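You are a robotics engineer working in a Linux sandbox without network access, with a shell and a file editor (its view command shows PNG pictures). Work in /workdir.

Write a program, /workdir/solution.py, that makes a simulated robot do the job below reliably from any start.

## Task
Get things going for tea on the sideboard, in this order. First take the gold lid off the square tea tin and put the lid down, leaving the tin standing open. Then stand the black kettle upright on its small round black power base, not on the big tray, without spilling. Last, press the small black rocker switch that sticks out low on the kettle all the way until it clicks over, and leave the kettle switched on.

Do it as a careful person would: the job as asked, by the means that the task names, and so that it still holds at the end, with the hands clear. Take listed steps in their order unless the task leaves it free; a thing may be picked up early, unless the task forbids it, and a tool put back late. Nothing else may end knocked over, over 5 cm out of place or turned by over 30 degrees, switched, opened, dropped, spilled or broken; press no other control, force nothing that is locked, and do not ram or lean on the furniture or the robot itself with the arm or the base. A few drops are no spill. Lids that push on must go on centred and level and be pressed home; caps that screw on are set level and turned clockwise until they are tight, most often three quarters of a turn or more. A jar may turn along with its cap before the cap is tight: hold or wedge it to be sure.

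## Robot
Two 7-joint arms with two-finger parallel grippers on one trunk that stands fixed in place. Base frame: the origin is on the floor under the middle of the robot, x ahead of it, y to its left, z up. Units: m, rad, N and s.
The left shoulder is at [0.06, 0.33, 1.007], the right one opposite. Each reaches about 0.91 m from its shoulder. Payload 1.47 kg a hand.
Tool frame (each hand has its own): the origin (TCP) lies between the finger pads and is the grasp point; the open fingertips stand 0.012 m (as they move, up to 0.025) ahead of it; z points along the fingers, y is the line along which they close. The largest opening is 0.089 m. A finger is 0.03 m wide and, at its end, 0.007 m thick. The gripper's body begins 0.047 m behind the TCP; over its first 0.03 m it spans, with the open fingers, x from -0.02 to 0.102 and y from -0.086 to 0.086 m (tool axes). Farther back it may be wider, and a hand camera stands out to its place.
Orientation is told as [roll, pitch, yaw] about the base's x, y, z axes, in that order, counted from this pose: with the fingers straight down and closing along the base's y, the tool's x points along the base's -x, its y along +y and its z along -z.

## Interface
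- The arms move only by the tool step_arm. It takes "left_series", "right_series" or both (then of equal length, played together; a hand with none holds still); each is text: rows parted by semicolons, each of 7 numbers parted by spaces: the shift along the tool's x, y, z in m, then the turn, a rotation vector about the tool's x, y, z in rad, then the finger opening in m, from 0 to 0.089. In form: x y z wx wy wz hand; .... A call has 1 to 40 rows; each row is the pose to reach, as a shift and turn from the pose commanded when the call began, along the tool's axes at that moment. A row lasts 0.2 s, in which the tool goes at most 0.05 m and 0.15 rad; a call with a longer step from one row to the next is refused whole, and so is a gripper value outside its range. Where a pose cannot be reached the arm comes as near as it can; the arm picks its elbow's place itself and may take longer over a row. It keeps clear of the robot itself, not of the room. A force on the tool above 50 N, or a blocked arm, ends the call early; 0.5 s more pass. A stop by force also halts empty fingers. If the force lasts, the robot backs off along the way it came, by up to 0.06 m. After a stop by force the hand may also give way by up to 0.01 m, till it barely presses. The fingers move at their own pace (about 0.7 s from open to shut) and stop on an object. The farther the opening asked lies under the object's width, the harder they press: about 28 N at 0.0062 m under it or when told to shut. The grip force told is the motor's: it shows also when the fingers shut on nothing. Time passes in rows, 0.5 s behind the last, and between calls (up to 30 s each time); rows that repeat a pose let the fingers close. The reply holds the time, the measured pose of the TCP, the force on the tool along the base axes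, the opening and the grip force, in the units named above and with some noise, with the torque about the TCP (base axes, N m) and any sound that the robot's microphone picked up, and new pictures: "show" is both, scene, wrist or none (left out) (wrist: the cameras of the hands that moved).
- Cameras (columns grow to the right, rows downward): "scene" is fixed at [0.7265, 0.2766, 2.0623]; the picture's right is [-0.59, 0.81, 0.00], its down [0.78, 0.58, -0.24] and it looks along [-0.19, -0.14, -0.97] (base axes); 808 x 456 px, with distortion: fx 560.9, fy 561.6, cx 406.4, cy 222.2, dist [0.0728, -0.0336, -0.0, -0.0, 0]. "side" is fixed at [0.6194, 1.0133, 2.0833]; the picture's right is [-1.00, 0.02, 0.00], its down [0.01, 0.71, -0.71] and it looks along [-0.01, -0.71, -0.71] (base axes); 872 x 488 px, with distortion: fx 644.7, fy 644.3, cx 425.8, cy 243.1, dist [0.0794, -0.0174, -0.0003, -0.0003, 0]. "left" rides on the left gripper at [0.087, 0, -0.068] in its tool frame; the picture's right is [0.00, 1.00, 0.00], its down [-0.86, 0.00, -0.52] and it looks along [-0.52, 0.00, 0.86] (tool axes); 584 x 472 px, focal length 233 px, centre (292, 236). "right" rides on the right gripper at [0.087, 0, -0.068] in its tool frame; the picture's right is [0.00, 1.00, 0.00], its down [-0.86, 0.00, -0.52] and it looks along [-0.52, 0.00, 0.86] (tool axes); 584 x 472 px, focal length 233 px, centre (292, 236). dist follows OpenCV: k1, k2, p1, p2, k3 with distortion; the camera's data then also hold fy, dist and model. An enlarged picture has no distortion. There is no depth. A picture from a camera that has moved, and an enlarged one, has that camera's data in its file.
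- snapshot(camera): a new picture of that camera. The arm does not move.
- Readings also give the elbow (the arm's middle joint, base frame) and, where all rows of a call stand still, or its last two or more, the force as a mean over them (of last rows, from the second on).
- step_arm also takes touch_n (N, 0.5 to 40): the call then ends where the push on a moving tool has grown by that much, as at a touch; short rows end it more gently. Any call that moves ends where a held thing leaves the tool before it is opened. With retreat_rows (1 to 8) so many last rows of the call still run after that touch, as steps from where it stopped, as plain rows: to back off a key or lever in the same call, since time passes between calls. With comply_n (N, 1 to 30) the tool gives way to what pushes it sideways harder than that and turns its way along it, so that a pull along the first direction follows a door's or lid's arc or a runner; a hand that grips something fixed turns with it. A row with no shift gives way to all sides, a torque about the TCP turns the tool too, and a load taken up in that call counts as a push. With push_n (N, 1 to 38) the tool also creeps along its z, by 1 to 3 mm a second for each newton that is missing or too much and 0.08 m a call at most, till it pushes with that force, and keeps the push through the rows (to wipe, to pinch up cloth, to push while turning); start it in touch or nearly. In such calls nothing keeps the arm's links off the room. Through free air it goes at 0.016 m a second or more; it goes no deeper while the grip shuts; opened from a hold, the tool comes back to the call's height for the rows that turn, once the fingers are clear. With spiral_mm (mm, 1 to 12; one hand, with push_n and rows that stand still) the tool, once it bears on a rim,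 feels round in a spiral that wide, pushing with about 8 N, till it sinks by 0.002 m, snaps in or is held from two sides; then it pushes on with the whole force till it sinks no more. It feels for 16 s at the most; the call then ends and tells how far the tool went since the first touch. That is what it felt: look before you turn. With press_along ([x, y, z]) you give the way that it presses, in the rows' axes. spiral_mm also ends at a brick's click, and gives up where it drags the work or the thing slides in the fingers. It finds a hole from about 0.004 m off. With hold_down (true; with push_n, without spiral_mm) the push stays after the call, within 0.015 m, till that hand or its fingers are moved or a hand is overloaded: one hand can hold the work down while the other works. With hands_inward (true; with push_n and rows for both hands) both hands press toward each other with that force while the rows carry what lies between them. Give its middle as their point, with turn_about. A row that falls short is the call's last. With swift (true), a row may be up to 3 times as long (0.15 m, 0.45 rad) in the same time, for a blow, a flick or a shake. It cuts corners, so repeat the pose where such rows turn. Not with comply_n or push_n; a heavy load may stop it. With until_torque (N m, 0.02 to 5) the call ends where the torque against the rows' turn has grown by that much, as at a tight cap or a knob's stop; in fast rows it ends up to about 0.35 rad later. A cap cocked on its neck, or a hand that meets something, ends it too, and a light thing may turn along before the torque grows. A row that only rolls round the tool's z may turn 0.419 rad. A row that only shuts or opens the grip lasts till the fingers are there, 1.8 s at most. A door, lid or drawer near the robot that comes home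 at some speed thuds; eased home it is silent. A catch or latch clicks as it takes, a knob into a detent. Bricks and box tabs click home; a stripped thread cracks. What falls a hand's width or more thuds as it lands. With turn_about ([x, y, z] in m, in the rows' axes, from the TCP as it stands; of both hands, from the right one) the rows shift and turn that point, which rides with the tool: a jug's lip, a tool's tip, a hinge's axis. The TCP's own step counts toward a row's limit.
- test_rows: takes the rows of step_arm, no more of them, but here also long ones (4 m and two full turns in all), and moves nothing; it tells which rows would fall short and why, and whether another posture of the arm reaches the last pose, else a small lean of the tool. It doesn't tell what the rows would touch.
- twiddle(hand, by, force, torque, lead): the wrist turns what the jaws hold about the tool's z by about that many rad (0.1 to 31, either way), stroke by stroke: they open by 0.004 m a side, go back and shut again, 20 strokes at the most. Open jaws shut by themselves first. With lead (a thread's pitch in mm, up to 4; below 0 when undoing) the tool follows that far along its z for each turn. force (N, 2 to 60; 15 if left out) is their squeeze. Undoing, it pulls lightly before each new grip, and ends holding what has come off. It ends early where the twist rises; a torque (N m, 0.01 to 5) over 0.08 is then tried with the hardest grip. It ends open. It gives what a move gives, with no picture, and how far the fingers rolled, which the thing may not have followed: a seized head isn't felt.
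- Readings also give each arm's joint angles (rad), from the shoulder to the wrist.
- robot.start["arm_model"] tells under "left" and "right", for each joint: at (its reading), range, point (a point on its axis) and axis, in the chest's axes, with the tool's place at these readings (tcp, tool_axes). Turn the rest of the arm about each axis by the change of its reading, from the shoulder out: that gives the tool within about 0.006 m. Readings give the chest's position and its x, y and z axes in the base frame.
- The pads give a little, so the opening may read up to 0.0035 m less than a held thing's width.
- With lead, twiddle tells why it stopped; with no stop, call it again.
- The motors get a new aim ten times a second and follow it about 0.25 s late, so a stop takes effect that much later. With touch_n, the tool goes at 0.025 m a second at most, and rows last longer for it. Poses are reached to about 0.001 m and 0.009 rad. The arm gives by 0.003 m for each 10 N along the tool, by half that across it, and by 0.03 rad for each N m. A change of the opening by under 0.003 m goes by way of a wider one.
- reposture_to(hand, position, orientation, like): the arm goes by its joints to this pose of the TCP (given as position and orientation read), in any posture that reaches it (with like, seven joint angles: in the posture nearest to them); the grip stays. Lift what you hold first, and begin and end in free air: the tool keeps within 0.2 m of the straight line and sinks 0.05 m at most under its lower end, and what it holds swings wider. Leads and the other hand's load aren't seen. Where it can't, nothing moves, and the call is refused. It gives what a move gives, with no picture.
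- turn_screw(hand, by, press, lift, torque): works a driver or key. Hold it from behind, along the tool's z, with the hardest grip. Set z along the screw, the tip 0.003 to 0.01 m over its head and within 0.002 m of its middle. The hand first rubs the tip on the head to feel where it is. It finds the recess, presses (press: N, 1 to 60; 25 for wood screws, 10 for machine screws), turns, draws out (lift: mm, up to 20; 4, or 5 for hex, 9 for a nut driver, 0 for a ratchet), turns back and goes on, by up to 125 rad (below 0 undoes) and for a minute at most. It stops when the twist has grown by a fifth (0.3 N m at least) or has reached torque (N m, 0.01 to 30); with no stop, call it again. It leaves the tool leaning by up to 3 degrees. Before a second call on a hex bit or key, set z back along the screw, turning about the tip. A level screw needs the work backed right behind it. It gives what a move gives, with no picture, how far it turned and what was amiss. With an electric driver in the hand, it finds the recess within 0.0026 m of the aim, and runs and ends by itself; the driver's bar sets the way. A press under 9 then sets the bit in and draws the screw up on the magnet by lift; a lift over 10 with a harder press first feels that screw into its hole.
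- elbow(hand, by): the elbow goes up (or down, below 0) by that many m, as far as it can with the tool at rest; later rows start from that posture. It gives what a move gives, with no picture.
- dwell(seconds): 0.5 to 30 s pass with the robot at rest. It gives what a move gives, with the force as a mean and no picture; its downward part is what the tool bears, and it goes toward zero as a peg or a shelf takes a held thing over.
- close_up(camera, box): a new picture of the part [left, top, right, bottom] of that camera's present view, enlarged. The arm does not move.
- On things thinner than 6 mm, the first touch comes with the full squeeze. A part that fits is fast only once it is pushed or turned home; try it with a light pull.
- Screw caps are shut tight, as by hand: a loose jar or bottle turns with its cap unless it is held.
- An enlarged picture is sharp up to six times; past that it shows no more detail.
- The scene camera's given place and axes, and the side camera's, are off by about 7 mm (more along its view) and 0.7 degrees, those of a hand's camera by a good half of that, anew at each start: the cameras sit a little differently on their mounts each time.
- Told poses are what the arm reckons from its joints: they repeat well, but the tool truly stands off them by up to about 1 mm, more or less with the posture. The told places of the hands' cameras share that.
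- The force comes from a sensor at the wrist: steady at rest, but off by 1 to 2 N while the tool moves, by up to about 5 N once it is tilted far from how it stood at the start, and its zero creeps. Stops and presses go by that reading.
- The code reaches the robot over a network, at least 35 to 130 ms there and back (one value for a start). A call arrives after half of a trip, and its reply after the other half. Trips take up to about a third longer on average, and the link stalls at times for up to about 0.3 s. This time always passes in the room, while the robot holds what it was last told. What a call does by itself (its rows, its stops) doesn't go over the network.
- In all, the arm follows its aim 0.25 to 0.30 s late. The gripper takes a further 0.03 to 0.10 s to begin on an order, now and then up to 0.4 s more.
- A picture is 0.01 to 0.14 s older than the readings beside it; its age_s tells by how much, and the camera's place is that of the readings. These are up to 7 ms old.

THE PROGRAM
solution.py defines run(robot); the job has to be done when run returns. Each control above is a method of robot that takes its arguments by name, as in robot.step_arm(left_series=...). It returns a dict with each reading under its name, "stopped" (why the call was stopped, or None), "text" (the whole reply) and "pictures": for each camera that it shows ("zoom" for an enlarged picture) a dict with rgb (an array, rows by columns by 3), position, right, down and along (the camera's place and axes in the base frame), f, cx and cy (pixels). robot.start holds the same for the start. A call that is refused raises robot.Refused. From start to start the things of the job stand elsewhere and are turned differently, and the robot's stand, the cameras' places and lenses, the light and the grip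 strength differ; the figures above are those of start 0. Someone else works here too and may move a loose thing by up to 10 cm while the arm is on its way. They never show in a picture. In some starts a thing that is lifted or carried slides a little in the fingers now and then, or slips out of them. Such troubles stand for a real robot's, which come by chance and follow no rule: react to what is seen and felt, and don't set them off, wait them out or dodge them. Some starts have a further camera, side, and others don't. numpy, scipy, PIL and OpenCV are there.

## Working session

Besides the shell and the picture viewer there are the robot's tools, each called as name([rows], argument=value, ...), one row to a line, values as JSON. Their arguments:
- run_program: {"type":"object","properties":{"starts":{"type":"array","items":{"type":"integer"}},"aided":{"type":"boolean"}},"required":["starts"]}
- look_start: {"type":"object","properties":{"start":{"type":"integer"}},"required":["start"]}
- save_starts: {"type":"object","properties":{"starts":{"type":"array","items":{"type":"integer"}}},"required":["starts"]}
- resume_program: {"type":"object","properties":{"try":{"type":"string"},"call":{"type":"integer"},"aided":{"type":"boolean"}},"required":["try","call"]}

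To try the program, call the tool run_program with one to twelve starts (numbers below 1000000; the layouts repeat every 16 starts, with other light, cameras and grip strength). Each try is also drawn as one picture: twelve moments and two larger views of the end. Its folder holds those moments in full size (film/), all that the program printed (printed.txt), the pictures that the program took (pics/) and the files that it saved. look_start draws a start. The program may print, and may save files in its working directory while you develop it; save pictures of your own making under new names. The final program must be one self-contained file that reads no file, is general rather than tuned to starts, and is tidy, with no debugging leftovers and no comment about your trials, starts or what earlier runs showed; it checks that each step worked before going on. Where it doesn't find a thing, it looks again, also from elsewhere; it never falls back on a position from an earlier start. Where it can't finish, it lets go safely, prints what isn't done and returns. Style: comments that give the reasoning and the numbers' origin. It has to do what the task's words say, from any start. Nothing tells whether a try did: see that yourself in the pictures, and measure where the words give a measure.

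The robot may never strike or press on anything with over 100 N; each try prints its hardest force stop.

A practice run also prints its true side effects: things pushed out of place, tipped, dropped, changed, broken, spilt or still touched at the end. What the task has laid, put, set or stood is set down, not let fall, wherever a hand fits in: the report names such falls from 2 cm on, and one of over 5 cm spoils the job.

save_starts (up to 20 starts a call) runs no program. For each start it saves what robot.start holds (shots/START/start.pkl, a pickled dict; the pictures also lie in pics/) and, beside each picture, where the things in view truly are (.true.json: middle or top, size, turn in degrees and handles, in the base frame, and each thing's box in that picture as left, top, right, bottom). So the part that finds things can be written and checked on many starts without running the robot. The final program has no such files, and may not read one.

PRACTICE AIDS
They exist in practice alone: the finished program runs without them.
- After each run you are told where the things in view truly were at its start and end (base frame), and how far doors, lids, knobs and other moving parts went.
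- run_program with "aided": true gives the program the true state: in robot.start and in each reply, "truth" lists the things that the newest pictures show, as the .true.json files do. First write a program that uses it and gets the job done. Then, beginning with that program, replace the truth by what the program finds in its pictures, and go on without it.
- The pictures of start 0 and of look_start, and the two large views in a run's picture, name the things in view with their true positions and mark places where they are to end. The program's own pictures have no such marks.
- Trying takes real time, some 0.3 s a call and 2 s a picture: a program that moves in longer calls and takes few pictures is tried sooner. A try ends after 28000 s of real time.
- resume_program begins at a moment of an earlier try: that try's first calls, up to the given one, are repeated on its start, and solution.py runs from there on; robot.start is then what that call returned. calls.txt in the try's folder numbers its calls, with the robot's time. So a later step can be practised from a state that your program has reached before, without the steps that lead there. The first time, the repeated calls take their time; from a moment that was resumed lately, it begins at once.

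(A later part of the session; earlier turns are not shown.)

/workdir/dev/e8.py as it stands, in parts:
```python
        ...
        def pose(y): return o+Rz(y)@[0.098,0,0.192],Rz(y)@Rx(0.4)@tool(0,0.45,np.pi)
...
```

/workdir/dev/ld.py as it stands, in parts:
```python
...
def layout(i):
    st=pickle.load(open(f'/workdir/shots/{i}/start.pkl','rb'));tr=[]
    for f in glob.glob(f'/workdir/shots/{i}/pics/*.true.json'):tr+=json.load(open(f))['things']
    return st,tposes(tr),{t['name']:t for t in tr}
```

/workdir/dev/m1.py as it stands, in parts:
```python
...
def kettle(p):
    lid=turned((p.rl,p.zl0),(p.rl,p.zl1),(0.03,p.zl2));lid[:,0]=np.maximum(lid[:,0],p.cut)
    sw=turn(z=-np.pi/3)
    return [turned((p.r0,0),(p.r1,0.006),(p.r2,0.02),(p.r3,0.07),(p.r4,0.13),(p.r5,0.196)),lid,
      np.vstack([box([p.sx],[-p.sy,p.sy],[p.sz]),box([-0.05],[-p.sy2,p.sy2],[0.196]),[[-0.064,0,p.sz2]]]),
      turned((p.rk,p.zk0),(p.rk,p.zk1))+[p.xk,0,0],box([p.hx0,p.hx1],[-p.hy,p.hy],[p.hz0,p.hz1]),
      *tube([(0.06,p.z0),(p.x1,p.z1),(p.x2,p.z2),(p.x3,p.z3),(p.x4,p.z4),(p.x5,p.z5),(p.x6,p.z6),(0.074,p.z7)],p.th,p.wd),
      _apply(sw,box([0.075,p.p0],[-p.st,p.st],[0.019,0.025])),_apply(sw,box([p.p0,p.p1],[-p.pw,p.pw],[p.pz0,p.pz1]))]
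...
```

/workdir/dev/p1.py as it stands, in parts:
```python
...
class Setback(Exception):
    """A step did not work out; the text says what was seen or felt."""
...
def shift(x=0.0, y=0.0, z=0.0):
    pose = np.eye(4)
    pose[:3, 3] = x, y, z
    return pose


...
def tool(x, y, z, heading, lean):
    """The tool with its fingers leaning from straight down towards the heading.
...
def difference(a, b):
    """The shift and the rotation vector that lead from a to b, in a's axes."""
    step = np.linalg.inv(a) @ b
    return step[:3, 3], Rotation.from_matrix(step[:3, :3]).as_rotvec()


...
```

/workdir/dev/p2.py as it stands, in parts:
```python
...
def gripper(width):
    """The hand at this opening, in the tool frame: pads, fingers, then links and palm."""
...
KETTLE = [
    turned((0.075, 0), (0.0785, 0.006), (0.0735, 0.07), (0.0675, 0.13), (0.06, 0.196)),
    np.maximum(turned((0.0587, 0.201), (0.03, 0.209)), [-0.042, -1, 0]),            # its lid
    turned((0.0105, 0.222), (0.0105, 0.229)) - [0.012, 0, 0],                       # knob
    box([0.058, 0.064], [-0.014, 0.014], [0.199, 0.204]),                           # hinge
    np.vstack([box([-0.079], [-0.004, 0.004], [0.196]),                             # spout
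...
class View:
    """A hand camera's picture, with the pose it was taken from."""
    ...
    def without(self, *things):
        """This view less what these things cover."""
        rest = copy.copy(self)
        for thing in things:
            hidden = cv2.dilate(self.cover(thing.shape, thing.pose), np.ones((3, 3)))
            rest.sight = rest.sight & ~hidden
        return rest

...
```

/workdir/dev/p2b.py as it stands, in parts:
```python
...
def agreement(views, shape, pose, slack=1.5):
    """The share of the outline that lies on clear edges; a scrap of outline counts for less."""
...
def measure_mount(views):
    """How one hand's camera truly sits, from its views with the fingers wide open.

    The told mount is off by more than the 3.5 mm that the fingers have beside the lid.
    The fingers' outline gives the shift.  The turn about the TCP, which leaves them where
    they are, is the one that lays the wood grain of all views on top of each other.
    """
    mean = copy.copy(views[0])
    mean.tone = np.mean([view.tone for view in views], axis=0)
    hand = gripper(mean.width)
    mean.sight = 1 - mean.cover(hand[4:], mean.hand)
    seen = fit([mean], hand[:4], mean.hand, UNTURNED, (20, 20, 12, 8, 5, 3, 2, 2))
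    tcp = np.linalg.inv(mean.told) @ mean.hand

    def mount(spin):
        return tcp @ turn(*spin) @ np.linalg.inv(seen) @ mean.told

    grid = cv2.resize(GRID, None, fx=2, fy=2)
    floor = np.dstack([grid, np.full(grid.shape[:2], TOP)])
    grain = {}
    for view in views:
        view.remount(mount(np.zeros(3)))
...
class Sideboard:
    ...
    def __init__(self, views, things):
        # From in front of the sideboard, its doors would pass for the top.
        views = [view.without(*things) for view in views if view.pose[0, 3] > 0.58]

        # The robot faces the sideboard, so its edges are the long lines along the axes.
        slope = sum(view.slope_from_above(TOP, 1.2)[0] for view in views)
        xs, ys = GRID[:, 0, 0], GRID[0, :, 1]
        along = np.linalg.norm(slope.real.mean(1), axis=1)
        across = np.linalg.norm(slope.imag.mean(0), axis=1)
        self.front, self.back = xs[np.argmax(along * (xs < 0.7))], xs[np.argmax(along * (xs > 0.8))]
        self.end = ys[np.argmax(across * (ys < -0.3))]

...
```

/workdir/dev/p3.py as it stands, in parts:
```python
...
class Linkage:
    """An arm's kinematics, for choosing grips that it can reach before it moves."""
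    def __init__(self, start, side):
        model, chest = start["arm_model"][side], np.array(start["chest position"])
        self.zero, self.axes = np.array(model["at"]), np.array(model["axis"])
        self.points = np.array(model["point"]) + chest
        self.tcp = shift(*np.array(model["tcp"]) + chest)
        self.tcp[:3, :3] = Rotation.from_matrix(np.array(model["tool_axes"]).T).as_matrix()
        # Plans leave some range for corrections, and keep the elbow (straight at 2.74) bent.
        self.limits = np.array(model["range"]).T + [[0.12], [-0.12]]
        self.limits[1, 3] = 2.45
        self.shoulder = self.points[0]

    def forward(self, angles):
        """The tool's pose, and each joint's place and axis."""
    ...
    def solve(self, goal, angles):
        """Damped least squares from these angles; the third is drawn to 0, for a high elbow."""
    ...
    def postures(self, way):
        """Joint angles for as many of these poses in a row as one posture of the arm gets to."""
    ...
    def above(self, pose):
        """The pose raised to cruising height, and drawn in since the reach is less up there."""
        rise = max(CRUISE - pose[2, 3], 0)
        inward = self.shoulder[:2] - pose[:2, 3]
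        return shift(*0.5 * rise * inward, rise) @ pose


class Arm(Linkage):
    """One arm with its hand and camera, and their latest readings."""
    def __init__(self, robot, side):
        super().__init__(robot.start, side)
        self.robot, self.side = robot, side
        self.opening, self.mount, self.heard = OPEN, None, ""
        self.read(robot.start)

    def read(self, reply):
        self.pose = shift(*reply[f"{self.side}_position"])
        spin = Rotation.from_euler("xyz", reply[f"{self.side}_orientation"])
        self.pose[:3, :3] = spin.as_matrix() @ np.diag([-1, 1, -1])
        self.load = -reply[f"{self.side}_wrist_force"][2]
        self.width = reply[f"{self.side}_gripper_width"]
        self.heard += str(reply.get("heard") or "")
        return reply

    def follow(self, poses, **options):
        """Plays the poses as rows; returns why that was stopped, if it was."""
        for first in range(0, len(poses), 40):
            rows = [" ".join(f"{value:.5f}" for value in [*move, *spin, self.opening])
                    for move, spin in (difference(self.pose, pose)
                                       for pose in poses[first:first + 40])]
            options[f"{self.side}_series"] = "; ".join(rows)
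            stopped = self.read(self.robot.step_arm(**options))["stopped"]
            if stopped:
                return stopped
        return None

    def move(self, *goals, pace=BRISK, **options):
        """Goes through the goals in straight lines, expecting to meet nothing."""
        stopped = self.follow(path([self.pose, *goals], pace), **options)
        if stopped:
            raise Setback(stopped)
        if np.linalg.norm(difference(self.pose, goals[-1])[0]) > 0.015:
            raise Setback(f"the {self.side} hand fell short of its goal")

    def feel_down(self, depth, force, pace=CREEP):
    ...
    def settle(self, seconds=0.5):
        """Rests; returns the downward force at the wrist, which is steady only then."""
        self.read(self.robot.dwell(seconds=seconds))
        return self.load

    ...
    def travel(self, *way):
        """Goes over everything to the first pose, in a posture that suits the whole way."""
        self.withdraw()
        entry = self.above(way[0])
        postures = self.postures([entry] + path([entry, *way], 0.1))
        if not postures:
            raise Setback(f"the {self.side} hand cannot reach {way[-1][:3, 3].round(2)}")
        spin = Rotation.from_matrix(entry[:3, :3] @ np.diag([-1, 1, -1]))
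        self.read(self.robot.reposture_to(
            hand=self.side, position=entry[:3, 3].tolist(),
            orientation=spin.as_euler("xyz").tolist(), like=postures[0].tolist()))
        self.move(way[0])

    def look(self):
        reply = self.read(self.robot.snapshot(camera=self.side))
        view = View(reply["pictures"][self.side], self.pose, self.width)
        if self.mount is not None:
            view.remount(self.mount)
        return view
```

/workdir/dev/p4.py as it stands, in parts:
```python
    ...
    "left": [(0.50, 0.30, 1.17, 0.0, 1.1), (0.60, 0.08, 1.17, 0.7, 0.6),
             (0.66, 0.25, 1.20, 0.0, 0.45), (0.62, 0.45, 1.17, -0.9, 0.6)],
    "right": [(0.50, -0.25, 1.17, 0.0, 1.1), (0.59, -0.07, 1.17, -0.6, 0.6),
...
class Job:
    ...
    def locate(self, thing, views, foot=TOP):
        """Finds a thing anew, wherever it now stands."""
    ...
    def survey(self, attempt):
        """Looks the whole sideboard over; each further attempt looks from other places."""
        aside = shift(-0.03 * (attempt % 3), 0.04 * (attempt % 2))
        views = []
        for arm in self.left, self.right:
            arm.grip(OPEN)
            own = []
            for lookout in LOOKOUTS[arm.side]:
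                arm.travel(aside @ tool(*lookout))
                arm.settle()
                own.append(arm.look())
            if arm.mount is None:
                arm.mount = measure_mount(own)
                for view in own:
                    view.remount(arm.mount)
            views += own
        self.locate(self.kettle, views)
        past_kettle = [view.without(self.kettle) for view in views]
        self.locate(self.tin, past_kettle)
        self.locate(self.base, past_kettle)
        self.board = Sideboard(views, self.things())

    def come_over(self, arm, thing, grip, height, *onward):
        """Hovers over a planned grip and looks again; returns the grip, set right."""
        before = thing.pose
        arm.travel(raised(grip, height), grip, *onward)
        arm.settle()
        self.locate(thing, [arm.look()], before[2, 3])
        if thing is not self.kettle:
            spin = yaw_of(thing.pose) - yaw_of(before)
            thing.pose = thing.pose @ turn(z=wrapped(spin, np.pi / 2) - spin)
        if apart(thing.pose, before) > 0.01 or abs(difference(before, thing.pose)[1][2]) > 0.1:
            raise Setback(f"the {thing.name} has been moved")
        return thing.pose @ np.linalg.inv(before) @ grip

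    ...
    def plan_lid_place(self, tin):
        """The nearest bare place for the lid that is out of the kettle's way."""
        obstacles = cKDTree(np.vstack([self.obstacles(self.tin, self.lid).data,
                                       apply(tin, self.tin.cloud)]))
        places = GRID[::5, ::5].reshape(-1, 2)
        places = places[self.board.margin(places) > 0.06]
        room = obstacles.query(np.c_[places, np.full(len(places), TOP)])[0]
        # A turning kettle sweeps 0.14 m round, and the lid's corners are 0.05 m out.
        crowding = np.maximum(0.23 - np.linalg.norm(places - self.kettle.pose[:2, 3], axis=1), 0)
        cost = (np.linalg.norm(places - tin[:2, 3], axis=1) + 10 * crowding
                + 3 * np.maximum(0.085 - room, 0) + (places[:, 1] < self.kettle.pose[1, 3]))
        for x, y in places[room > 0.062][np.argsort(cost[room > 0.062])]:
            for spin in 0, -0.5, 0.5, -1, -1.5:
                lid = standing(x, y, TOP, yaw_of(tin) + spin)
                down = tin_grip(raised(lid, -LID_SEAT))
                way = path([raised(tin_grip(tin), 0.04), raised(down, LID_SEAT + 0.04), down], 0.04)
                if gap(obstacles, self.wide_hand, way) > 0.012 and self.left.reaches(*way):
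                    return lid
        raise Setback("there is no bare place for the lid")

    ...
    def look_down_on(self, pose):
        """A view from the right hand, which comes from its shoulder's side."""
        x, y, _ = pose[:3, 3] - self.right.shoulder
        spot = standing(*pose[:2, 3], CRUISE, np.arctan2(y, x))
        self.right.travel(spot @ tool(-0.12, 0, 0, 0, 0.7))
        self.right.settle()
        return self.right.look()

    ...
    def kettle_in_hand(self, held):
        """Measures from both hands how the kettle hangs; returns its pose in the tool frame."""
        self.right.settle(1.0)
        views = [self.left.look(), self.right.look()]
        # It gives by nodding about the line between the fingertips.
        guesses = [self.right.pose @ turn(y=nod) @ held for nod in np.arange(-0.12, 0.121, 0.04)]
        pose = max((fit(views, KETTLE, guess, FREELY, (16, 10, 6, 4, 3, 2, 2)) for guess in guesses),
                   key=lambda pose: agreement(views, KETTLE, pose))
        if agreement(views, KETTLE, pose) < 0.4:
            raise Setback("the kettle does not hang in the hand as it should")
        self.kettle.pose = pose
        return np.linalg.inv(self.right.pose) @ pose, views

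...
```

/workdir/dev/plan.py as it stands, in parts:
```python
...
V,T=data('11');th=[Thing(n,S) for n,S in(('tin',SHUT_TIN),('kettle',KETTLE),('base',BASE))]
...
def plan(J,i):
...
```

```bash
cd /workdir; sed -i 's/shift(\*0.5 \* rise \* inward, rise)/shift(*0.9 * rise * inward, rise)/' dev/p3.py; sed -i 's/np.argsort(cost\[room > 0.062\])\]:/np.argsort(cost[room > 0.062])[:100]]:/' dev/p4.py; timeout 550 python3 dev/plan.py
cat > dev/dbg.py <<'EOF'


# ---- development log
import pickle, time
np.set_printoptions(precision=1, suppress=True, linewidth=200)
LOG = dict(views=[], truth={}, t=0, n=0)
def _kt(T):
    M=[];W=[];c,s=np.cos(-np.pi/3),np.sin(-np.pi/3)
    for n,k,m in[('kettle','centre',[0.0313,0,0.098]),('kettle','handles',[0.125,0,0.113]),('kettle switch','pivot',[0.072*c,0.072*s,0.022]),('kettle lid','pivot',[0.0615,0,0.199]),('kettle lid','handles',[-0.013,0,0.222])]:
        if n in T:M.append(m);W.append(np.ravel(T[n][k]))
    if len(M)<4:return None
    M=np.array(M);W=np.array(W);P=np.eye(4);P[:3,:3]=Rotation.align_vectors(W-W.mean(0),M-M.mean(0))[0].as_matrix();P[:3,3]=W.mean(0)-P[:3,:3]@M.mean(0);return P
def _ps(p):return 'None' if p is None else '%s %s'%(p[:3,3]*1000,Rotation.from_matrix(p[:3,:3]).as_euler('xyz',degrees=True))
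_read=Arm.read
def read(s,r):
    _read(s,r);LOG['t']=r['clock'];LOG['n']+=r is not s.robot.start
    if 'truth' in r and r.get('pictures'):LOG['truth']={t['name']:t for t in r['truth'] if not(t['name']=='lid' and t['size'][2]>0.022)}
    x={k:v for k,v in r.items() if k not in s.robot.start and k!='truth' and 'allow' not in k and 'mean' not in k and 'stopped' not in k and 'so far' not in k}
    print('  #%d %s %.1f %s F%s M%s w%.4f %s %s'%(LOG['n'],s.side[0],r['clock'],s.pose[:3,3]*1000,np.array(r[s.side+'_wrist_force']),r[s.side+'_moment'],s.width,(r.get('stopped') or '')[:110],x or ''))
    return r
Arm.read=read
_look=Arm.look
def look(s):
    v=_look(s);LOG['views'].append(dict(side=s.side,n=LOG['n'],hand=v.hand,width=v.width,truth=LOG['truth']));return v
Arm.look=look
def _wrap(name):
    f=getattr(Job,name)
    def g(s,*a,**k):
        LOG['job']=s;t0=time.process_time()
        if name!='locate':print('>',name,LOG['t'])
        try:r=f(s,*a,**k)
        finally:
            if name=='locate' and a[0].pose is not None:print('= locate',a[0].name,_ps(a[0].pose),'%.2f'%agreement(a[1],a[0].shape,a[0].pose))
        if name in('kettle_in_hand','check_seat'):print('= kettle',_ps(s.kettle.pose),'true',_ps(_kt(LOG['truth'])),['%.2f'%agreement([v],KETTLE,s.kettle.pose) for v in r[1]] if name=='kettle_in_hand' else '')
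        return r
    setattr(Job,name,g)
for _n in 'locate survey open_tin grip_lid shift_tin check_tin turn_kettle kettle_in_hand seat_kettle check_seat switch_on let_go clear_cord put_lid_down put_tin_back lift_kettle'.split():
    if hasattr(Job,_n):_wrap(_n)
_run=run
def run(robot):
    try:_run(robot)
    finally:
        J=LOG['job'];pickle.dump(dict(views=LOG['views'],mount={a.side:a.mount for a in(J.left,J.right)}),open('log.pkl','wb'));print('END',LOG['t'],LOG['n'],'cpu',time.process_time())
EOF
cat > dev/mk.sh <<'EOF'
#!/bin/bash
cd /workdir/dev; cat p1.py p2.py p2b.py p3.py p4.py $@ > ../solution.py; python3 -m py_compile ../solution.py; wc -l ../solution.py
EOF
chmod +x dev/mk.sh; dev/mk.sh dbg.py
```

```text
0 work [-0.08  0.  ] head 16 spin 29 regrip True 2.8s SETBACK there is no bare place for the lid 7.7s
1 work [-0.02  0.02] head 32 spin -12 regrip False 0.3s lid [0.58 0.22] -29 0.22 carry 143 210 0.040 1.2s
2 work [-0.02  0.02] head 56 spin -18 regrip False 0.5s lid [0.74 0.27] -29 0.19 carry 257 210 0.040 1.9s
3 work [-0.02  0.02] head 16 spin -9 regrip True 0.8s lid [0.6  0.27] 0 0.30 carry 191 210 0.036 1.5s
4 work [0. 0.] head 2 spin 0 regrip False 0.0s lid [0.6  0.24] -29 0.29 carry 182 210 0.040 0.8s
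5 work [0. 0.] head 24 spin -8 regrip False 0.1s lid [0.74 0.28] 0 0.21 carry 244 210 0.040 1.2s
6 work [0.   0.02] head 40 spin -25 regrip False 1.4s lid [0.59 0.21] 0 0.25 carry 249 210 0.040 2.2s
7 work [0. 0.] head 59 spin 0 regrip False 0.0s lid [0.68 0.24] -86 0.26 turn left [0] 77 carry 178 210 0.040 2.1s
8 work [0. 0.] head 8 spin 37 regrip False 2.8s lid [0.61 0.29] -86 0.30 carry 180 210 0.040 3.5s
9 work [0. 0.] head 8 spin 29 regrip False 0.8s SETBACK there is no bare place for the lid 7.6s
10 work [0. 0.] head 24 spin -2 regrip False 0.1s lid [0.68 0.21] 0 0.26 carry 180 210 0.040 0.7s
11 work [0. 0.] head 8 spin 0 regrip False 0.0s lid [0.69 0.24] 0 0.23 turn left [3] -138 carry 250 210 0.040 2.0s
12 work [0. 0.] head 32 spin -10 regrip False 0.2s lid [0.71 0.22] 0 0.23 turn right [7] -120 carry 247 210 0.040 1.6s
13 work [0. 0.] head 21 spin 0 regrip False 0.0s lid [0.73 0.22] -86 0.22 carry 189 210 0.040 1.4s
14 work [-0.04  0.  ] head 16 spin 19 regrip True 1.6s lid [0.59 0.28] 29 0.39 carry 273 210 0.040 2.6s
15 work [0. 0.] head 5 spin 0 regrip False 0.0s lid [0.73 0.2 ] 29 0.33 turn left [0] 95 carry 169 210 0.040 2.4s
1130 ../solution.py
```

```bash
cd /workdir; python3 - <<'EOF'
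s=open('/workdir/dev/p4.py').read()
s=s.replace('''(0.66, 0.25, 1.20, 0.0, 0.45), (0.62, 0.45, 1.17, -0.9, 0.6)],''','''(0.66, 0.27, 1.20, 0.0, 0.45), (0.63, 0.62, 1.17, -1.0, 0.8)],''')
open('/workdir/dev/p4.py','w').write(s)
EOF
dev/mk.sh dbg.py
```

```text
1130 ../solution.py
```

run_program(starts=[13,12], aided=true)

```text
start 13: the program ran to its end; ended at 23 s after 16 calls; force stops 0; side effects: none; picture: runs/012_start13/film.png
truly, at the start (base frame, m): tea tin middle [0.65, 0.305, 0.896], turned -69.0 degrees; kettle middle [0.612, 0.018, 0.938], turned -171.0 degrees; kettle base middle [0.796, -0.334, 0.851], turned -101.0 degrees; kettle switch middle [0.573, 0.109, 0.862], turned to -0.0 degrees (shut 0.0, open 14.0); kettle lid middle [0.64, 0.022, 1.039], turned to -0.0 degrees (shut 0.0, open 82.0)
truly, at the end (base frame, m): tea tin middle [0.65, 0.305, 0.896], turned -69.0 degrees; kettle middle [0.612, 0.018, 0.938], turned -171.0 degrees; kettle base middle [0.796, -0.334, 0.851], turned -101.0 degrees; kettle switch middle [0.573, 0.109, 0.862], turned to -0.0 degrees (shut 0.0, open 14.0); lid middle [0.65, 0.305, 0.947], turned -69.0 degrees; saucer middle [0.642, 0.44, 0.85], turned 180.0 degrees; kettle lid middle [0.64, 0.022, 1.039], turned to -0.0 degrees (shut 0.0, open 82.0)
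truly, parts that move: kettle switch turns from 0 (shut) to 14 (open) degrees: -0 at the start, -0 to -0 on the way, -0 at the end; kettle lid turns from 0 (shut) to 82 (open) degrees: -0 at the start, -0 to -0 on the way, -0 at the end
  #0 l 0.0 [ 314.   639.5 1140.1] F[0. 0. 0.] M[0.0, 0.0, 0.0] w0.0887  
  #0 r 0.0 [ 377.4 -103.9 1146.7] F[0. 0. 0.] M[0.0, 0.0, 0.0] w0.0887  
> survey 0.0
  #1 l 1.3 [ 313.7  639.5 1140. ] F[ 0.1  0.  -0.1] M[0.0, 0.02, 0.0] w0.0887  
  #2 l 3.2 [ 314.   639.4 1210.4] F[0.  0.1 0.1] M[-0.01, 0.02, 0.0] w0.0887  
Trying to open the tea tin: the left hand cannot reach [0.5 0.3 1.2]
> let_go 3.2
  #3 r 4.5 [ 377.4 -103.9 1146.7] F[ 0.  -0.1  0. ] M[0.01, 0.01, 0.01] w0.0887  
  #4 r 6.5 [ 377.4 -104.  1216.2] F[ 0.   0.1 -0.2] M[-0.03, -0.01, 0.01] w0.0887  
  #5 r 9.9 [ 450.2 -349.9 1200.5] F[-0.3  0.2  0.1] M[-0.04, -0.05, -0.01] w0.0887  
  #6 r 10.7 [ 449.4 -350.1 1199.5] F[-0.1  0.2 -0.1] M[-0.03, -0.02, -0.01] w0.0887  
  #7 l 11.9 [ 314.   639.4 1210.5] F[ 0.   0.1 -0.2] M[-0.01, 0.01, 0.0] w0.0887  
  #8 l 15.7 [ 450.2  449.6 1200.5] F[ 0.2  0.  -0.2] M[0.02, 0.03, -0.01] w0.0887  
  #9 l 16.4 [ 449.5  450.7 1199.3] F[ 0.1 -0.2 -0.1] M[0.02, 0.02, 0.01] w0.0887  
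> survey 16.4
  #10 l 17.6 [ 449.6  450.6 1199.4] F[ 0.1 -0.2 -0.2] M[0.02, 0.01, 0.0] w0.0887  
Trying to open the tea tin: the left hand cannot reach [0.5 0.3 1.2]
> let_go 17.6
  #11 r 18.9 [ 449.5 -350.1 1199.3] F[-0.1  0.   0. ] M[0.0, -0.03, 0.01] w0.0887  
  #12 r 19.6 [ 449.5 -350.  1199.3] F[-0.1  0.   0.1] M[0.0, -0.02, 0.01] w0.0887  
  #13 r 20.4 [ 450.5 -350.1 1200.2] F[0.  0.3 0. ] M[-0.04, 0.0, -0.01] w0.0887  
  #14 l 21.6 [ 449.6  450.6 1199.4] F[-0.1 -0.2 -0.1] M[0.02, 0.0, 0.01] w0.0887  
  #15 l 22.4 [ 450.3  449.6 1199.4] F[ 0.1  0.  -0.2] M[0.0, 0.01, -0.02] w0.0887  
  #16 l 23.2 [ 449.1  450.7 1200.1] F[ 0.   0.4 -0.2] M[-0.05, 0.01, -0.03] w0.0887  
Not done: open the tea tin; stand the kettle on its base; switch the kettle on
END 23.2 16 cpu 1.04014591

start 12: the program ran to its end; ended at 21 s after 15 calls; force stops 0; side effects: none; picture: runs/012_start12/film.png
truly, at the start (base frame, m): tea tin middle [0.578, 0.209, 0.896], turned 132.0 degrees; kettle middle [0.681, -0.005, 0.938], turned -5.0 degrees; kettle base middle [0.791, -0.291, 0.851], turned -19.0 degrees; kettle switch middle [0.697, -0.103, 0.862], turned to -0.0 degrees (shut 0.0, open 14.0); lid middle [0.578, 0.209, 0.947], turned 132.0 degrees; kettle lid middle [0.653, -0.002, 1.039], turned to -0.0 degrees (shut 0.0, open 82.0)
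truly, at the end (base frame, m): tea tin middle [0.578, 0.209, 0.896], turned 132.0 degrees; kettle middle [0.681, -0.005, 0.938], turned -5.0 degrees; kettle base middle [0.791, -0.291, 0.851], turned -19.0 degrees; kettle switch middle [0.697, -0.103, 0.862], turned to -0.0 degrees (shut 0.0, open 14.0); lid middle [0.578, 0.209, 0.947], turned 132.0 degrees; saucer middle [0.642, 0.44, 0.85], turned 180.0 degrees; kettle lid middle [0.653, -0.002, 1.039], turned to -0.0 degrees (shut 0.0, open 82.0)
truly, parts that move: kettle switch turns from 0 (shut) to 14 (open) degrees: -0 at the start, -0 to -0 on the way, -0 at the end; kettle lid turns from 0 (shut) to 82 (open) degrees: -0 at the start, -0 to -0 on the way, -0 at the end
  #0 l 0.0 [ 358.3  156.7 1140.2] F[0. 0. 0.] M[0.0, 0.0, 0.0] w0.0889  
  #0 r 0.0 [ 354.  -166.6 1226.6] F[0. 0. 0.] M[0.0, 0.0, 0.0] w0.0889  
> survey 0.0
  #1 l 1.5 [ 358.2  156.9 1140.2] F[ 0.1  0.1 -0.1] M[0.0, 0.01, 0.0] w0.0889  
  #2 l 3.5 [ 358.3  156.8 1210.1] F[ 0.2 -0.2  0.1] M[0.03, 0.04, -0.01] w0.0889  
Trying to open the tea tin: the left hand cannot reach [0.5 0.3 1.2]
> let_go 3.5
  #3 r 4.8 [ 354.  -166.6 1226.6] F[-0.2 -0.2  0.1] M[0.02, -0.02, -0.01] w0.0889  
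  #4 r 8.3 [ 450.1 -350.1 1200.1] F[ 0.5  0.  -0.1] M[0.0, 0.05, 0.0] w0.0889  
  #5 r 9.1 [ 450.2 -349.9 1199.9] F[ 0.5 -0.3 -0.2] M[0.04, 0.05, 0.02] w0.0889  
  #6 l 10.3 [ 358.2  156.9 1210. ] F[ 0.   0.  -0.2] M[-0.01, 0.0, 0.0] w0.0889  
  #7 l 13.5 [ 450.3  450.4 1200.2] F[ 0.  -0.2  0. ] M[0.04, -0.01, 0.01] w0.0889  
  #8 l 14.3 [ 449.3  449.8 1199.6] F[-0.1 -0.1 -0.2] M[0.02, -0.03, 0.01] w0.0889  
> survey 14.3
  #9 l 15.5 [ 449.3  449.8 1199.4] F[ 0.  -0.4 -0.1] M[0.06, 0.0, 0.03] w0.0889  
Trying to open the tea tin: the left hand cannot reach [0.5 0.3 1.2]
> let_go 15.5
  #10 r 16.8 [ 450.2 -349.9 1200. ] F[ 0.4 -0.1  0. ] M[0.0, 0.05, 0.0] w0.0889  
  #11 r 17.6 [ 450.2 -349.9 1200.1] F[0.4 0.  0. ] M[-0.01, 0.05, -0.01] w0.0889  
  #12 r 18.5 [ 449.9 -349.7 1200.1] F[ 0.5 -0.1  0.1] M[0.02, 0.07, 0.0] w0.0889  
  #13 l 19.7 [ 449.3  449.8 1199.4] F[ 0.1 -0.3 -0.1] M[0.04, 0.0, 0.03] w0.0889  
  #14 l 20.5 [ 450.4  449.9 1200.3] F[ 0.  -0.5 -0.2] M[0.07, -0.02, 0.04] w0.0889  
  #15 l 21.3 [ 449.4  450.  1199.4] F[-0.2 -0.5 -0.2] M[0.08, -0.05, 0.03] w0.0889  
Not done: open the tea tin; stand the kettle on its base; switch the kettle on
END 21.3 15 cpu 0.961366305
```

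```bash
cd /workdir; cat > dev/t.py <<'EOF'
exec(open('/workdir/dev/ld.py').read())
st,T,tr=layout(13)
for side in('left','right'):
    L=Linkage(st,side);print(L.limits)
    for l in LOOKOUTS[side]:print(l,L.postures([tool(*l)]))
EOF
python3 dev/t.py; grep -h repost runs/010_start11/printed.txt runs/011_start1/printed.txt | cut -c1-150
```

```text
[[-2.93 -1.9  -2.93  0.07 -2.93 -1.54 -2.93]
 [ 2.93  1.94  2.93  2.45  2.93  2.99  2.93]]
(0.5, 0.3, 1.17, 0.0, 1.1) []
(0.6, 0.08, 1.17, 0.7, 0.6) [array([ 0.66,  0.3 ,  0.  ,  1.22, -0.59,  1.49,  1.37])]
(0.66, 0.27, 1.2, 0.0, 0.45) [array([ 0.12,  0.13,  0.  ,  1.37, -0.06,  1.19,  0.13])]
(0.63, 0.62, 1.17, -1.0, 0.8) []
[[-2.93 -1.9  -2.93  0.07 -2.93 -1.54 -2.93]
 [ 2.93  1.94  2.93  2.45  2.93  2.99  2.93]]
(0.5, -0.25, 1.17, 0.0, 1.1) []
(0.59, -0.07, 1.17, -0.6, 0.6) [array([ 0.67,  0.24,  0.  ,  1.32, -0.58,  1.42,  1.31])]
(0.66, -0.2, 1.2, 0.0, 0.45) [array([ 0.25,  0.18,  0.  ,  1.31, -0.12,  1.21,  0.27])]
(0.62, -0.4, 1.17, 0.9, 0.6) [array([-0.35,  0.12, -0.  ,  1.47,  0.58,  1.37, -1.31])]
repost [0.6507 0.0013 1.1515] [ 0.456  0.314 -0.026  1.33   0.328  0.988  0.171] 6.7 None
repost [ 0.624  -0.078   1.1251] [ 0.199  0.504  0.012  1.016  0.548  1.604 -1.529] 35.6 None
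repost [0.6402 0.     1.2003] [-0.168  0.164  0.515  1.883  2.124  0.942 -2.323] 66.2 None
```

```bash
cd /workdir; cat > dev/t.py <<'EOF'
exec(open('/workdir/dev/ld.py').read())
st,T,tr=layout(13)
L=Linkage(st,'left')
for l in LOOKOUTS['left'][0],LOOKOUTS['left'][3]:
  goal=tool(*l);angles=np.array([0,0,0,1.5,0,1,0.])
  for k in range(60):
    pose, places, axes = L.forward(angles)
    spin = cv2.Rodrigues(goal[:3, :3] @ pose[:3, :3].T)[0].ravel()
    error = np.r_[(goal - pose)[:3, 3], 0.3 * spin, -0.03 * angles[2]]
    if k%8==0:print(k,angles,error*1000)
    slope = np.c_[np.cross(axes, pose[:3, 3] - places), 0.3 * axes, 0.03 * np.eye(7)[2]]
    step = np.linalg.solve(slope @ slope.T + 1e-4 * np.eye(7), slope @ error)
    angles = np.clip(angles + step / max(1, abs(step).max() / 0.4), *L.limits)
EOF
python3 dev/t.py
```

```text
0 [0.  0.  0.  1.5 0.  1.  0. ] [-157.1   -30.24  -79.33   -0.03 -137.53   -0.02   -0.  ]
8 [ 0.05 -0.84 -0.    2.45 -0.26  0.18  0.28] [  20.74   -0.84 -153.97    3.93   76.41    0.1     0.02]
16 [ 0.05 -0.84 -0.    2.45 -0.27  0.18  0.28] [  20.74   -1.5  -153.84    3.94   76.35   -0.24    0.12]
24 [ 0.05 -0.84 -0.    2.45 -0.27  0.18  0.28] [  20.73   -1.51 -153.83    3.94   76.35   -0.25    0.12]
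32 [ 0.05 -0.84 -0.    2.45 -0.27  0.18  0.28] [  20.73   -1.51 -153.83    3.94   76.35   -0.25    0.12]
40 [ 0.05 -0.84 -0.    2.45 -0.27  0.18  0.28] [  20.73   -1.51 -153.83    3.94   76.35   -0.25    0.12]
48 [ 0.05 -0.84 -0.    2.45 -0.27  0.18  0.28] [  20.73   -1.51 -153.83    3.94   76.35   -0.25    0.12]
56 [ 0.05 -0.84 -0.    2.45 -0.27  0.18  0.28] [  20.73   -1.51 -153.83    3.94   76.35   -0.25    0.12]
0 [0.  0.  0.  1.5 0.  1.  0. ] [ -27.1   289.76  -79.33  -23.79  -43.48 -299.36   -0.  ]
8 [-0.78  0.85 -0.    0.43  0.84  1.92 -1.5 ] [ 8.81  5.13  6.39 -1.66 -0.13 -1.07  0.07]
16 [-0.78  0.85 -0.    0.42  0.84  1.92 -1.5 ] [ 8.81  5.22  6.38 -1.67 -0.14 -0.97  0.07]
24 [-0.78  0.85 -0.    0.43  0.84  1.92 -1.5 ] [ 8.84  5.2   6.34 -1.6  -0.1  -0.99  0.07]
32 [-0.78  0.86 -0.    0.42  0.84  1.92 -1.5 ] [ 8.82  5.21  6.36 -1.65 -0.13 -0.98  0.07]
40 [-0.78  0.85 -0.    0.43  0.84  1.92 -1.5 ] [ 8.85  5.21  6.33 -1.59 -0.09 -0.99  0.07]
48 [-0.78  0.85 -0.    0.43  0.84  1.91 -1.5 ] [ 8.82  5.28  6.44 -1.71 -0.15 -0.96  0.07]
56 [-0.78  0.85 -0.    0.43  0.84  1.91 -1.5 ] [ 8.82  5.27  6.43 -1.7  -0.15 -0.96  0.07]
```

```bash
cd /workdir; python3 - <<'EOF'
import re
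def sub(f,*pairs):
    s=open(f).read()
    for a,b in pairs:
        assert s.count(a)==1,(f,a,s.count(a));s=s.replace(a,b)
    open(f,'w').write(s)
open('/workdir/dev/ed.py','w').write('''def sub(f,*pairs):
    f='/workdir/dev/'+f;s=open(f).read()
    for a,b in pairs:
        assert s.count(a)==1,(f,a,s.count(a));s=s.replace(a,b)
    open(f,'w').write(s)
def between(f,a,b,new):
    f='/workdir/dev/'+f;s=open(f).read();i=s.index(a);j=s.index(b,i) if b else len(s)
    open(f,'w').write(s[:i]+new+s[j:])
''')
sub('/workdir/dev/p3.py',('(straight at 2.74)','(straight at 0.42)'),('self.limits[1, 3] = 2.45','self.limits[0, 3] = 0.75'),
('''    def read(self, reply):
        self.pose = shift(*reply[f"{self.side}_position"])
        spin = Rotation.from_euler("xyz", reply[f"{self.side}_orientation"])
        self.pose[:3, :3] = spin.as_matrix() @ np.diag([-1, 1, -1])
''','''    def read(self, reply):
        self.measured = shift(*reply[f"{self.side}_position"])
        spin = Rotation.from_euler("xyz", reply[f"{self.side}_orientation"])
        self.measured[:3, :3] = spin.as_matrix() @ np.diag([-1, 1, -1])
'''),
('''        self.read(robot.start)
''','''        self.read(robot.start)
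        self.pose = self.measured       # as commanded, which is what rows count from
'''),
('''            rows = [" ".join(f"{value:.5f}" for value in [*move, *spin, self.opening])
                    for move, spin in (difference(self.pose, pose)
                                       for pose in poses[first:first + 40])]
            options[f"{self.side}_series"] = "; ".join(rows)
            stopped = self.read(self.robot.step_arm(**options))["stopped"]
            if stopped:
                return stopped
''','''            part = poses[first:first + 40]
            rows = [np.hstack([*difference(self.pose, pose), self.opening]) for pose in part]
            options[f"{self.side}_series"] = "; ".join(
                " ".join(f"{value:.5f}" for value in row) for row in rows)
            reply = self.read(self.robot.step_arm(**options))
            short = "out of reach" in reply["text"]
            self.pose = self.measured if reply["stopped"] or short else part[-1]
            if reply["stopped"] or np.linalg.norm((self.pose - part[-1])[:3, 3]) > 0.004:
                return reply["stopped"] or f"the {self.side} hand fell short of its goal"
'''),
('''        if np.linalg.norm(difference(self.pose, goals[-1])[0]) > 0.015:
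            raise Setback(f"the {self.side} hand fell short of its goal")
''',''),
('''like=postures[0].tolist()))
        self.move(way[0])
''','''like=postures[0].tolist()))
        self.pose = self.measured if reply["stopped"] else entry
        if reply["stopped"]:
            raise Setback(reply["stopped"])
        self.move(way[0])
'''),('        self.read(self.robot.reposture_to(','        reply = self.read(self.robot.reposture_to('))
sub('/workdir/dev/p4.py',('(0.63, 0.62, 1.17, -1.0, 0.8)','(0.57, 0.58, 1.17, -0.9, 0.85)'),('''                arm.settle()
                own''','''                own'''))
sub('/workdir/dev/p2b.py',('''        # From in front of the sideboard, its doors would pass for the top.
        views = [view.without(*things) for view in views if view.pose[0, 3] > 0.58]
''','''        views = [view.without(*things) for view in views]
'''),('''    hand = gripper(mean.width)
''','''    tcp = np.mean([np.linalg.inv(view.told) @ view.hand for view in views], axis=0)
    mean.hand, hand = mean.told @ tcp, gripper(mean.width)
'''),('''    tcp = np.linalg.inv(mean.told) @ mean.hand
''',''))
sub('/workdir/dev/p3.py',('self.side], self.pose, self.width)','self.side], self.measured, self.width)'))
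sub('/workdir/dev/dbg.py',("LOG = dict(","import builtins\n_lf=open('log.txt','w')\ndef print(*a):\n    builtins.print(*a,file=_lf,flush=True)\n    if str(a[0])[0] not in ' >=':builtins.print(*a)\nLOG = dict("),("s.pose[:3,3]*1000,np","s.measured[:3,3]*1000,np"))
EOF
dev/mk.sh dbg.py;  timeout 550 python3 dev/plan.py
```

```text
1137 ../solution.py
0 work [-0.08  0.04] head 16 spin 29 regrip True 5.6s SETBACK there is no bare place for the lid 12.3s
1 work [-0.02  0.02] head 32 spin -12 regrip False 0.6s lid [0.58 0.22] -29 0.22 carry 143 210 0.040 1.9s
2 work [-0.02  0.02] head 56 spin -18 regrip False 1.0s SETBACK there is no bare place for the lid 10.5s
3 work [-0.02  0.02] head 16 spin -9 regrip True 1.5s lid [0.6  0.27] 0 0.30 carry 191 210 0.036 2.6s
4 work [0. 0.] head 2 spin 0 regrip False 0.0s lid [0.6  0.24] -29 0.29 carry 182 210 0.040 1.1s
5 work [0. 0.] head 24 spin -8 regrip False 0.1s SETBACK there is no bare place for the lid 10.4s
6 work [-0.02  0.02] head 40 spin -25 regrip True 3.0s lid [0.58 0.18] 29 0.23 carry 249 210 0.040 3.7s
7 work [0. 0.] head 59 spin 0 regrip False 0.0s lid [0.68 0.24] -86 0.26 turn left [0] 77 carry 178 210 0.040 2.3s
8 work [0. 0.] head 8 spin 37 regrip False 3.9s lid [0.61 0.29] -86 0.30 carry 180 210 0.040 4.7s
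9 work [0. 0.] head 8 spin 29 regrip False 0.9s SETBACK there is no bare place for the lid 8.9s
10 work [0. 0.] head 26 spin 0 regrip False 0.1s lid [0.68 0.21] 0 0.26 carry 180 210 0.040 1.0s
11 work [0. 0.] head 8 spin 0 regrip False 0.1s lid [0.69 0.24] 0 0.23 turn left [3] -138 carry 250 210 0.040 2.5s
12 work [0. 0.] head 42 spin 0 regrip False 0.1s lid [0.71 0.22] -29 0.23 turn right [7] -120 carry 247 210 0.040 1.7s
13 work [0. 0.] head 21 spin 0 regrip False 0.0s lid [0.72 0.21] -86 0.20 carry 189 210 0.040 1.9s
14 work [-0.04 -0.02] head 16 spin 19 regrip True 1.8s lid [0.59 0.26] 29 0.37 carry 273 210 0.040 3.1s
15 work [0. 0.] head 5 spin 0 regrip False 0.0s lid [0.66 0.3 ] -86 0.41 turn left [0] 95 carry 169 210 0.040 9.4s
```

run_program(starts=[13,12], aided=true)

```text
start 13: the program crashed; ended at 7 s after 5 calls; force stops 0; side effects: none; picture: runs/013_start13/film.png
truly, at the start (base frame, m): tea tin middle [0.65, 0.305, 0.896], turned -69.0 degrees; kettle middle [0.612, 0.018, 0.938], turned -171.0 degrees; kettle base middle [0.796, -0.334, 0.851], turned -101.0 degrees; kettle switch middle [0.573, 0.109, 0.862], turned to -0.0 degrees (shut 0.0, open 14.0); kettle lid middle [0.64, 0.022, 1.039], turned to -0.0 degrees (shut 0.0, open 82.0)
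truly, at the end (base frame, m): tea tin middle [0.65, 0.305, 0.896], turned -69.0 degrees; kettle middle [0.612, 0.018, 0.938], turned -171.0 degrees; kettle base middle [0.796, -0.334, 0.851], turned -101.0 degrees; kettle switch middle [0.573, 0.109, 0.862], turned to -0.0 degrees (shut 0.0, open 14.0); lid middle [0.65, 0.305, 0.947], turned -69.0 degrees; kettle lid middle [0.64, 0.022, 1.039], turned to -0.0 degrees (shut 0.0, open 82.0); saucer middle [0.642, 0.44, 0.85], turned 180.0 degrees; teaspoon middle [0.75, 0.37, 0.847], turned -90.0 degrees
truly, parts that move: kettle switch turns from 0 (shut) to 14 (open) degrees: -0 at the start, -0 to -0 on the way, -0 at the end; kettle lid turns from 0 (shut) to 82 (open) degrees: -0 at the start, -0 to -0 on the way, -0 at the end
END 7.1 4 cpu 0.710247057
Traceback (most recent call last):
  File "solution.py", line 1135, in run
    try:_run(robot)
        ~~~~^^^^^^^
  File "solution.py", line 1081, in run
    job.survey(attempt)
    ~~~~~~~~~~^^^^^^^^^
  File "solution.py", line 1125, in g
    try:r=f(s,*a,**k)
          ~^^^^^^^^^^
  File "solution.py", line 745, in survey
    own.append(arm.look())
               ~~~~~~~~^^
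  File "solution.py", line 1118, in look
    v=_look(s);LOG['views'].append(dict(side=s.side,n=LOG['n'],hand=v.hand,width=v.width,truth=LOG['truth']));return v
  File "solution.py", line 661, in look
    reply = self.read(self.robot.snapshot(camera=self.side))
  File "solution.py", line 1110, in read
    _read(s,r);LOG['t']=r['clock'];LOG['n']+=r is not s.robot.start
    ~~~~~^^^^^
  File "solution.py", line 594, in read
    self.measured = shift(*reply[f"{self.side}_position"])
                           ~~~~~^^^^^^^^^^^^^^^^^^^^^^^^^
KeyError: 'left_position'

start 12: the program crashed; ended at 8 s after 5 calls; force stops 0; side effects: none; picture: runs/013_start12/film.png
truly, at the start (base frame, m): tea tin middle [0.578, 0.209, 0.896], turned 132.0 degrees; kettle middle [0.681, -0.005, 0.938], turned -5.0 degrees; kettle base middle [0.791, -0.291, 0.851], turned -19.0 degrees; kettle switch middle [0.697, -0.103, 0.862], turned to -0.0 degrees (shut 0.0, open 14.0); lid middle [0.578, 0.209, 0.947], turned 132.0 degrees; kettle lid middle [0.653, -0.002, 1.039], turned to -0.0 degrees (shut 0.0, open 82.0)
truly, at the end (base frame, m): tea tin middle [0.578, 0.209, 0.896], turned 132.0 degrees; kettle middle [0.681, -0.005, 0.938], turned -5.0 degrees; kettle base middle [0.791, -0.291, 0.851], turned -19.0 degrees; kettle switch middle [0.697, -0.103, 0.862], turned to -0.0 degrees (shut 0.0, open 14.0); lid middle [0.578, 0.209, 0.947], turned 132.0 degrees; kettle lid middle [0.653, -0.002, 1.039], turned to -0.0 degrees (shut 0.0, open 82.0); saucer middle [0.642, 0.44, 0.85], turned 180.0 degrees; teaspoon middle [0.75, 0.37, 0.847], turned -90.0 degrees
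truly, parts that move: kettle switch turns from 0 (shut) to 14 (open) degrees: -0 at the start, -0 to -0 on the way, -0 at the end; kettle lid turns from 0 (shut) to 82 (open) degrees: -0 at the start, -0 to -0 on the way, -0 at the end
END 8.2 4 cpu 0.677135572
Traceback (most recent call last):
  File "solution.py", line 1135, in run
    try:_run(robot)
        ~~~~^^^^^^^
  File "solution.py", line 1081, in run
    job.survey(attempt)
    ~~~~~~~~~~^^^^^^^^^
  File "solution.py", line 1125, in g
    try:r=f(s,*a,**k)
          ~^^^^^^^^^^
  File "solution.py", line 745, in survey
    own.append(arm.look())
               ~~~~~~~~^^
  File "solution.py", line 1118, in look
    v=_look(s);LOG['views'].append(dict(side=s.side,n=LOG['n'],hand=v.hand,width=v.width,truth=LOG['truth']));return v
  File "solution.py", line 661, in look
    reply = self.read(self.robot.snapshot(camera=self.side))
  File "solution.py", line 1110, in read
    _read(s,r);LOG['t']=r['clock'];LOG['n']+=r is not s.robot.start
    ~~~~~^^^^^
  File "solution.py", line 594, in read
    self.measured = shift(*reply[f"{self.side}_position"])
                           ~~~~~^^^^^^^^^^^^^^^^^^^^^^^^^
KeyError: 'left_position'
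```

```bash
cd /workdir; python3 - <<'EOF'
exec(open('/workdir/dev/ed.py').read())
sub('p3.py',('''        reply = self.read(self.robot.snapshot(camera=self.side))
        view = View(reply["pictures"][self.side], self.measured, self.width)
''','''        """A picture from the hand, once it has come to rest."""
        self.settle()
        picture = self.robot.snapshot(camera=self.side)["pictures"][self.side]
        view = View(picture, self.measured, self.width)
'''),('self.limits[0, 3] = 0.75','self.limits[0, 3] = 0.65'))
sub('p4.py',('''        arm.settle()
        self.locate(thing''','''        self.locate(thing'''),('''        self.right.settle()
        return''','''        return'''),('''        self.right.settle(1.0)
''',''),('''        self.right.settle()
        views''','''        views'''))
sub('dbg.py',("v=_look(s);","v=_look(s);LOG['n']+=1;"),("def run(robot):\n","""def run(robot):
    snap=robot.snapshot
    def snapshot(**k):
        r=snap(**k)
        if 'truth' in r:LOG['truth']={t['name']:t for t in r['truth'] if not(t['name']=='lid' and t['size'][2]>0.022)}
        return r
    robot.snapshot=snapshot
"""))
EOF
dev/mk.sh dbg.py
```

```text
1141 ../solution.py
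```

run_program(starts=[13], aided=true)

```text
start 13: the program ran to its end; ended at 180 s after 110 calls; force stops 0; side effects: none; picture: runs/014_start13/film.png
truly, at the start (base frame, m): tea tin middle [0.65, 0.305, 0.896], turned -69.0 degrees; kettle middle [0.612, 0.018, 0.938], turned -171.0 degrees; kettle base middle [0.796, -0.334, 0.851], turned -101.0 degrees; kettle switch middle [0.573, 0.109, 0.862], turned to -0.0 degrees (shut 0.0, open 14.0); kettle lid middle [0.64, 0.022, 1.039], turned to -0.0 degrees (shut 0.0, open 82.0)
truly, at the end (base frame, m): tea tin middle [0.65, 0.305, 0.896], turned -69.0 degrees; kettle middle [0.612, 0.018, 0.938], turned -171.0 degrees; kettle base middle [0.796, -0.334, 0.851], turned -101.0 degrees; kettle switch middle [0.573, 0.109, 0.862], turned to -0.0 degrees (shut 0.0, open 14.0); saucer middle [0.642, 0.44, 0.85], turned 180.0 degrees; kettle lid middle [0.64, 0.022, 1.039], turned to -0.0 degrees (shut 0.0, open 82.0)
truly, parts that move: kettle switch turns from 0 (shut) to 14 (open) degrees: -0 at the start, -0 to -0 on the way, -0 at the end; kettle lid turns from 0 (shut) to 82 (open) degrees: -0 at the start, -0 to -0 on the way, -0 at the end; top sideboard drawer slides from 0 (shut) to 348 (open) mm: 0 at the start, 0 to 0 on the way, 0 at the end
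Trying to open the tea tin: the lid is still on the tin
Trying to open the tea tin: the tin is not in sight
Not done: open the tea tin; stand the kettle on its base; switch the kettle on
END 179.8 110 cpu 20.694677687
```

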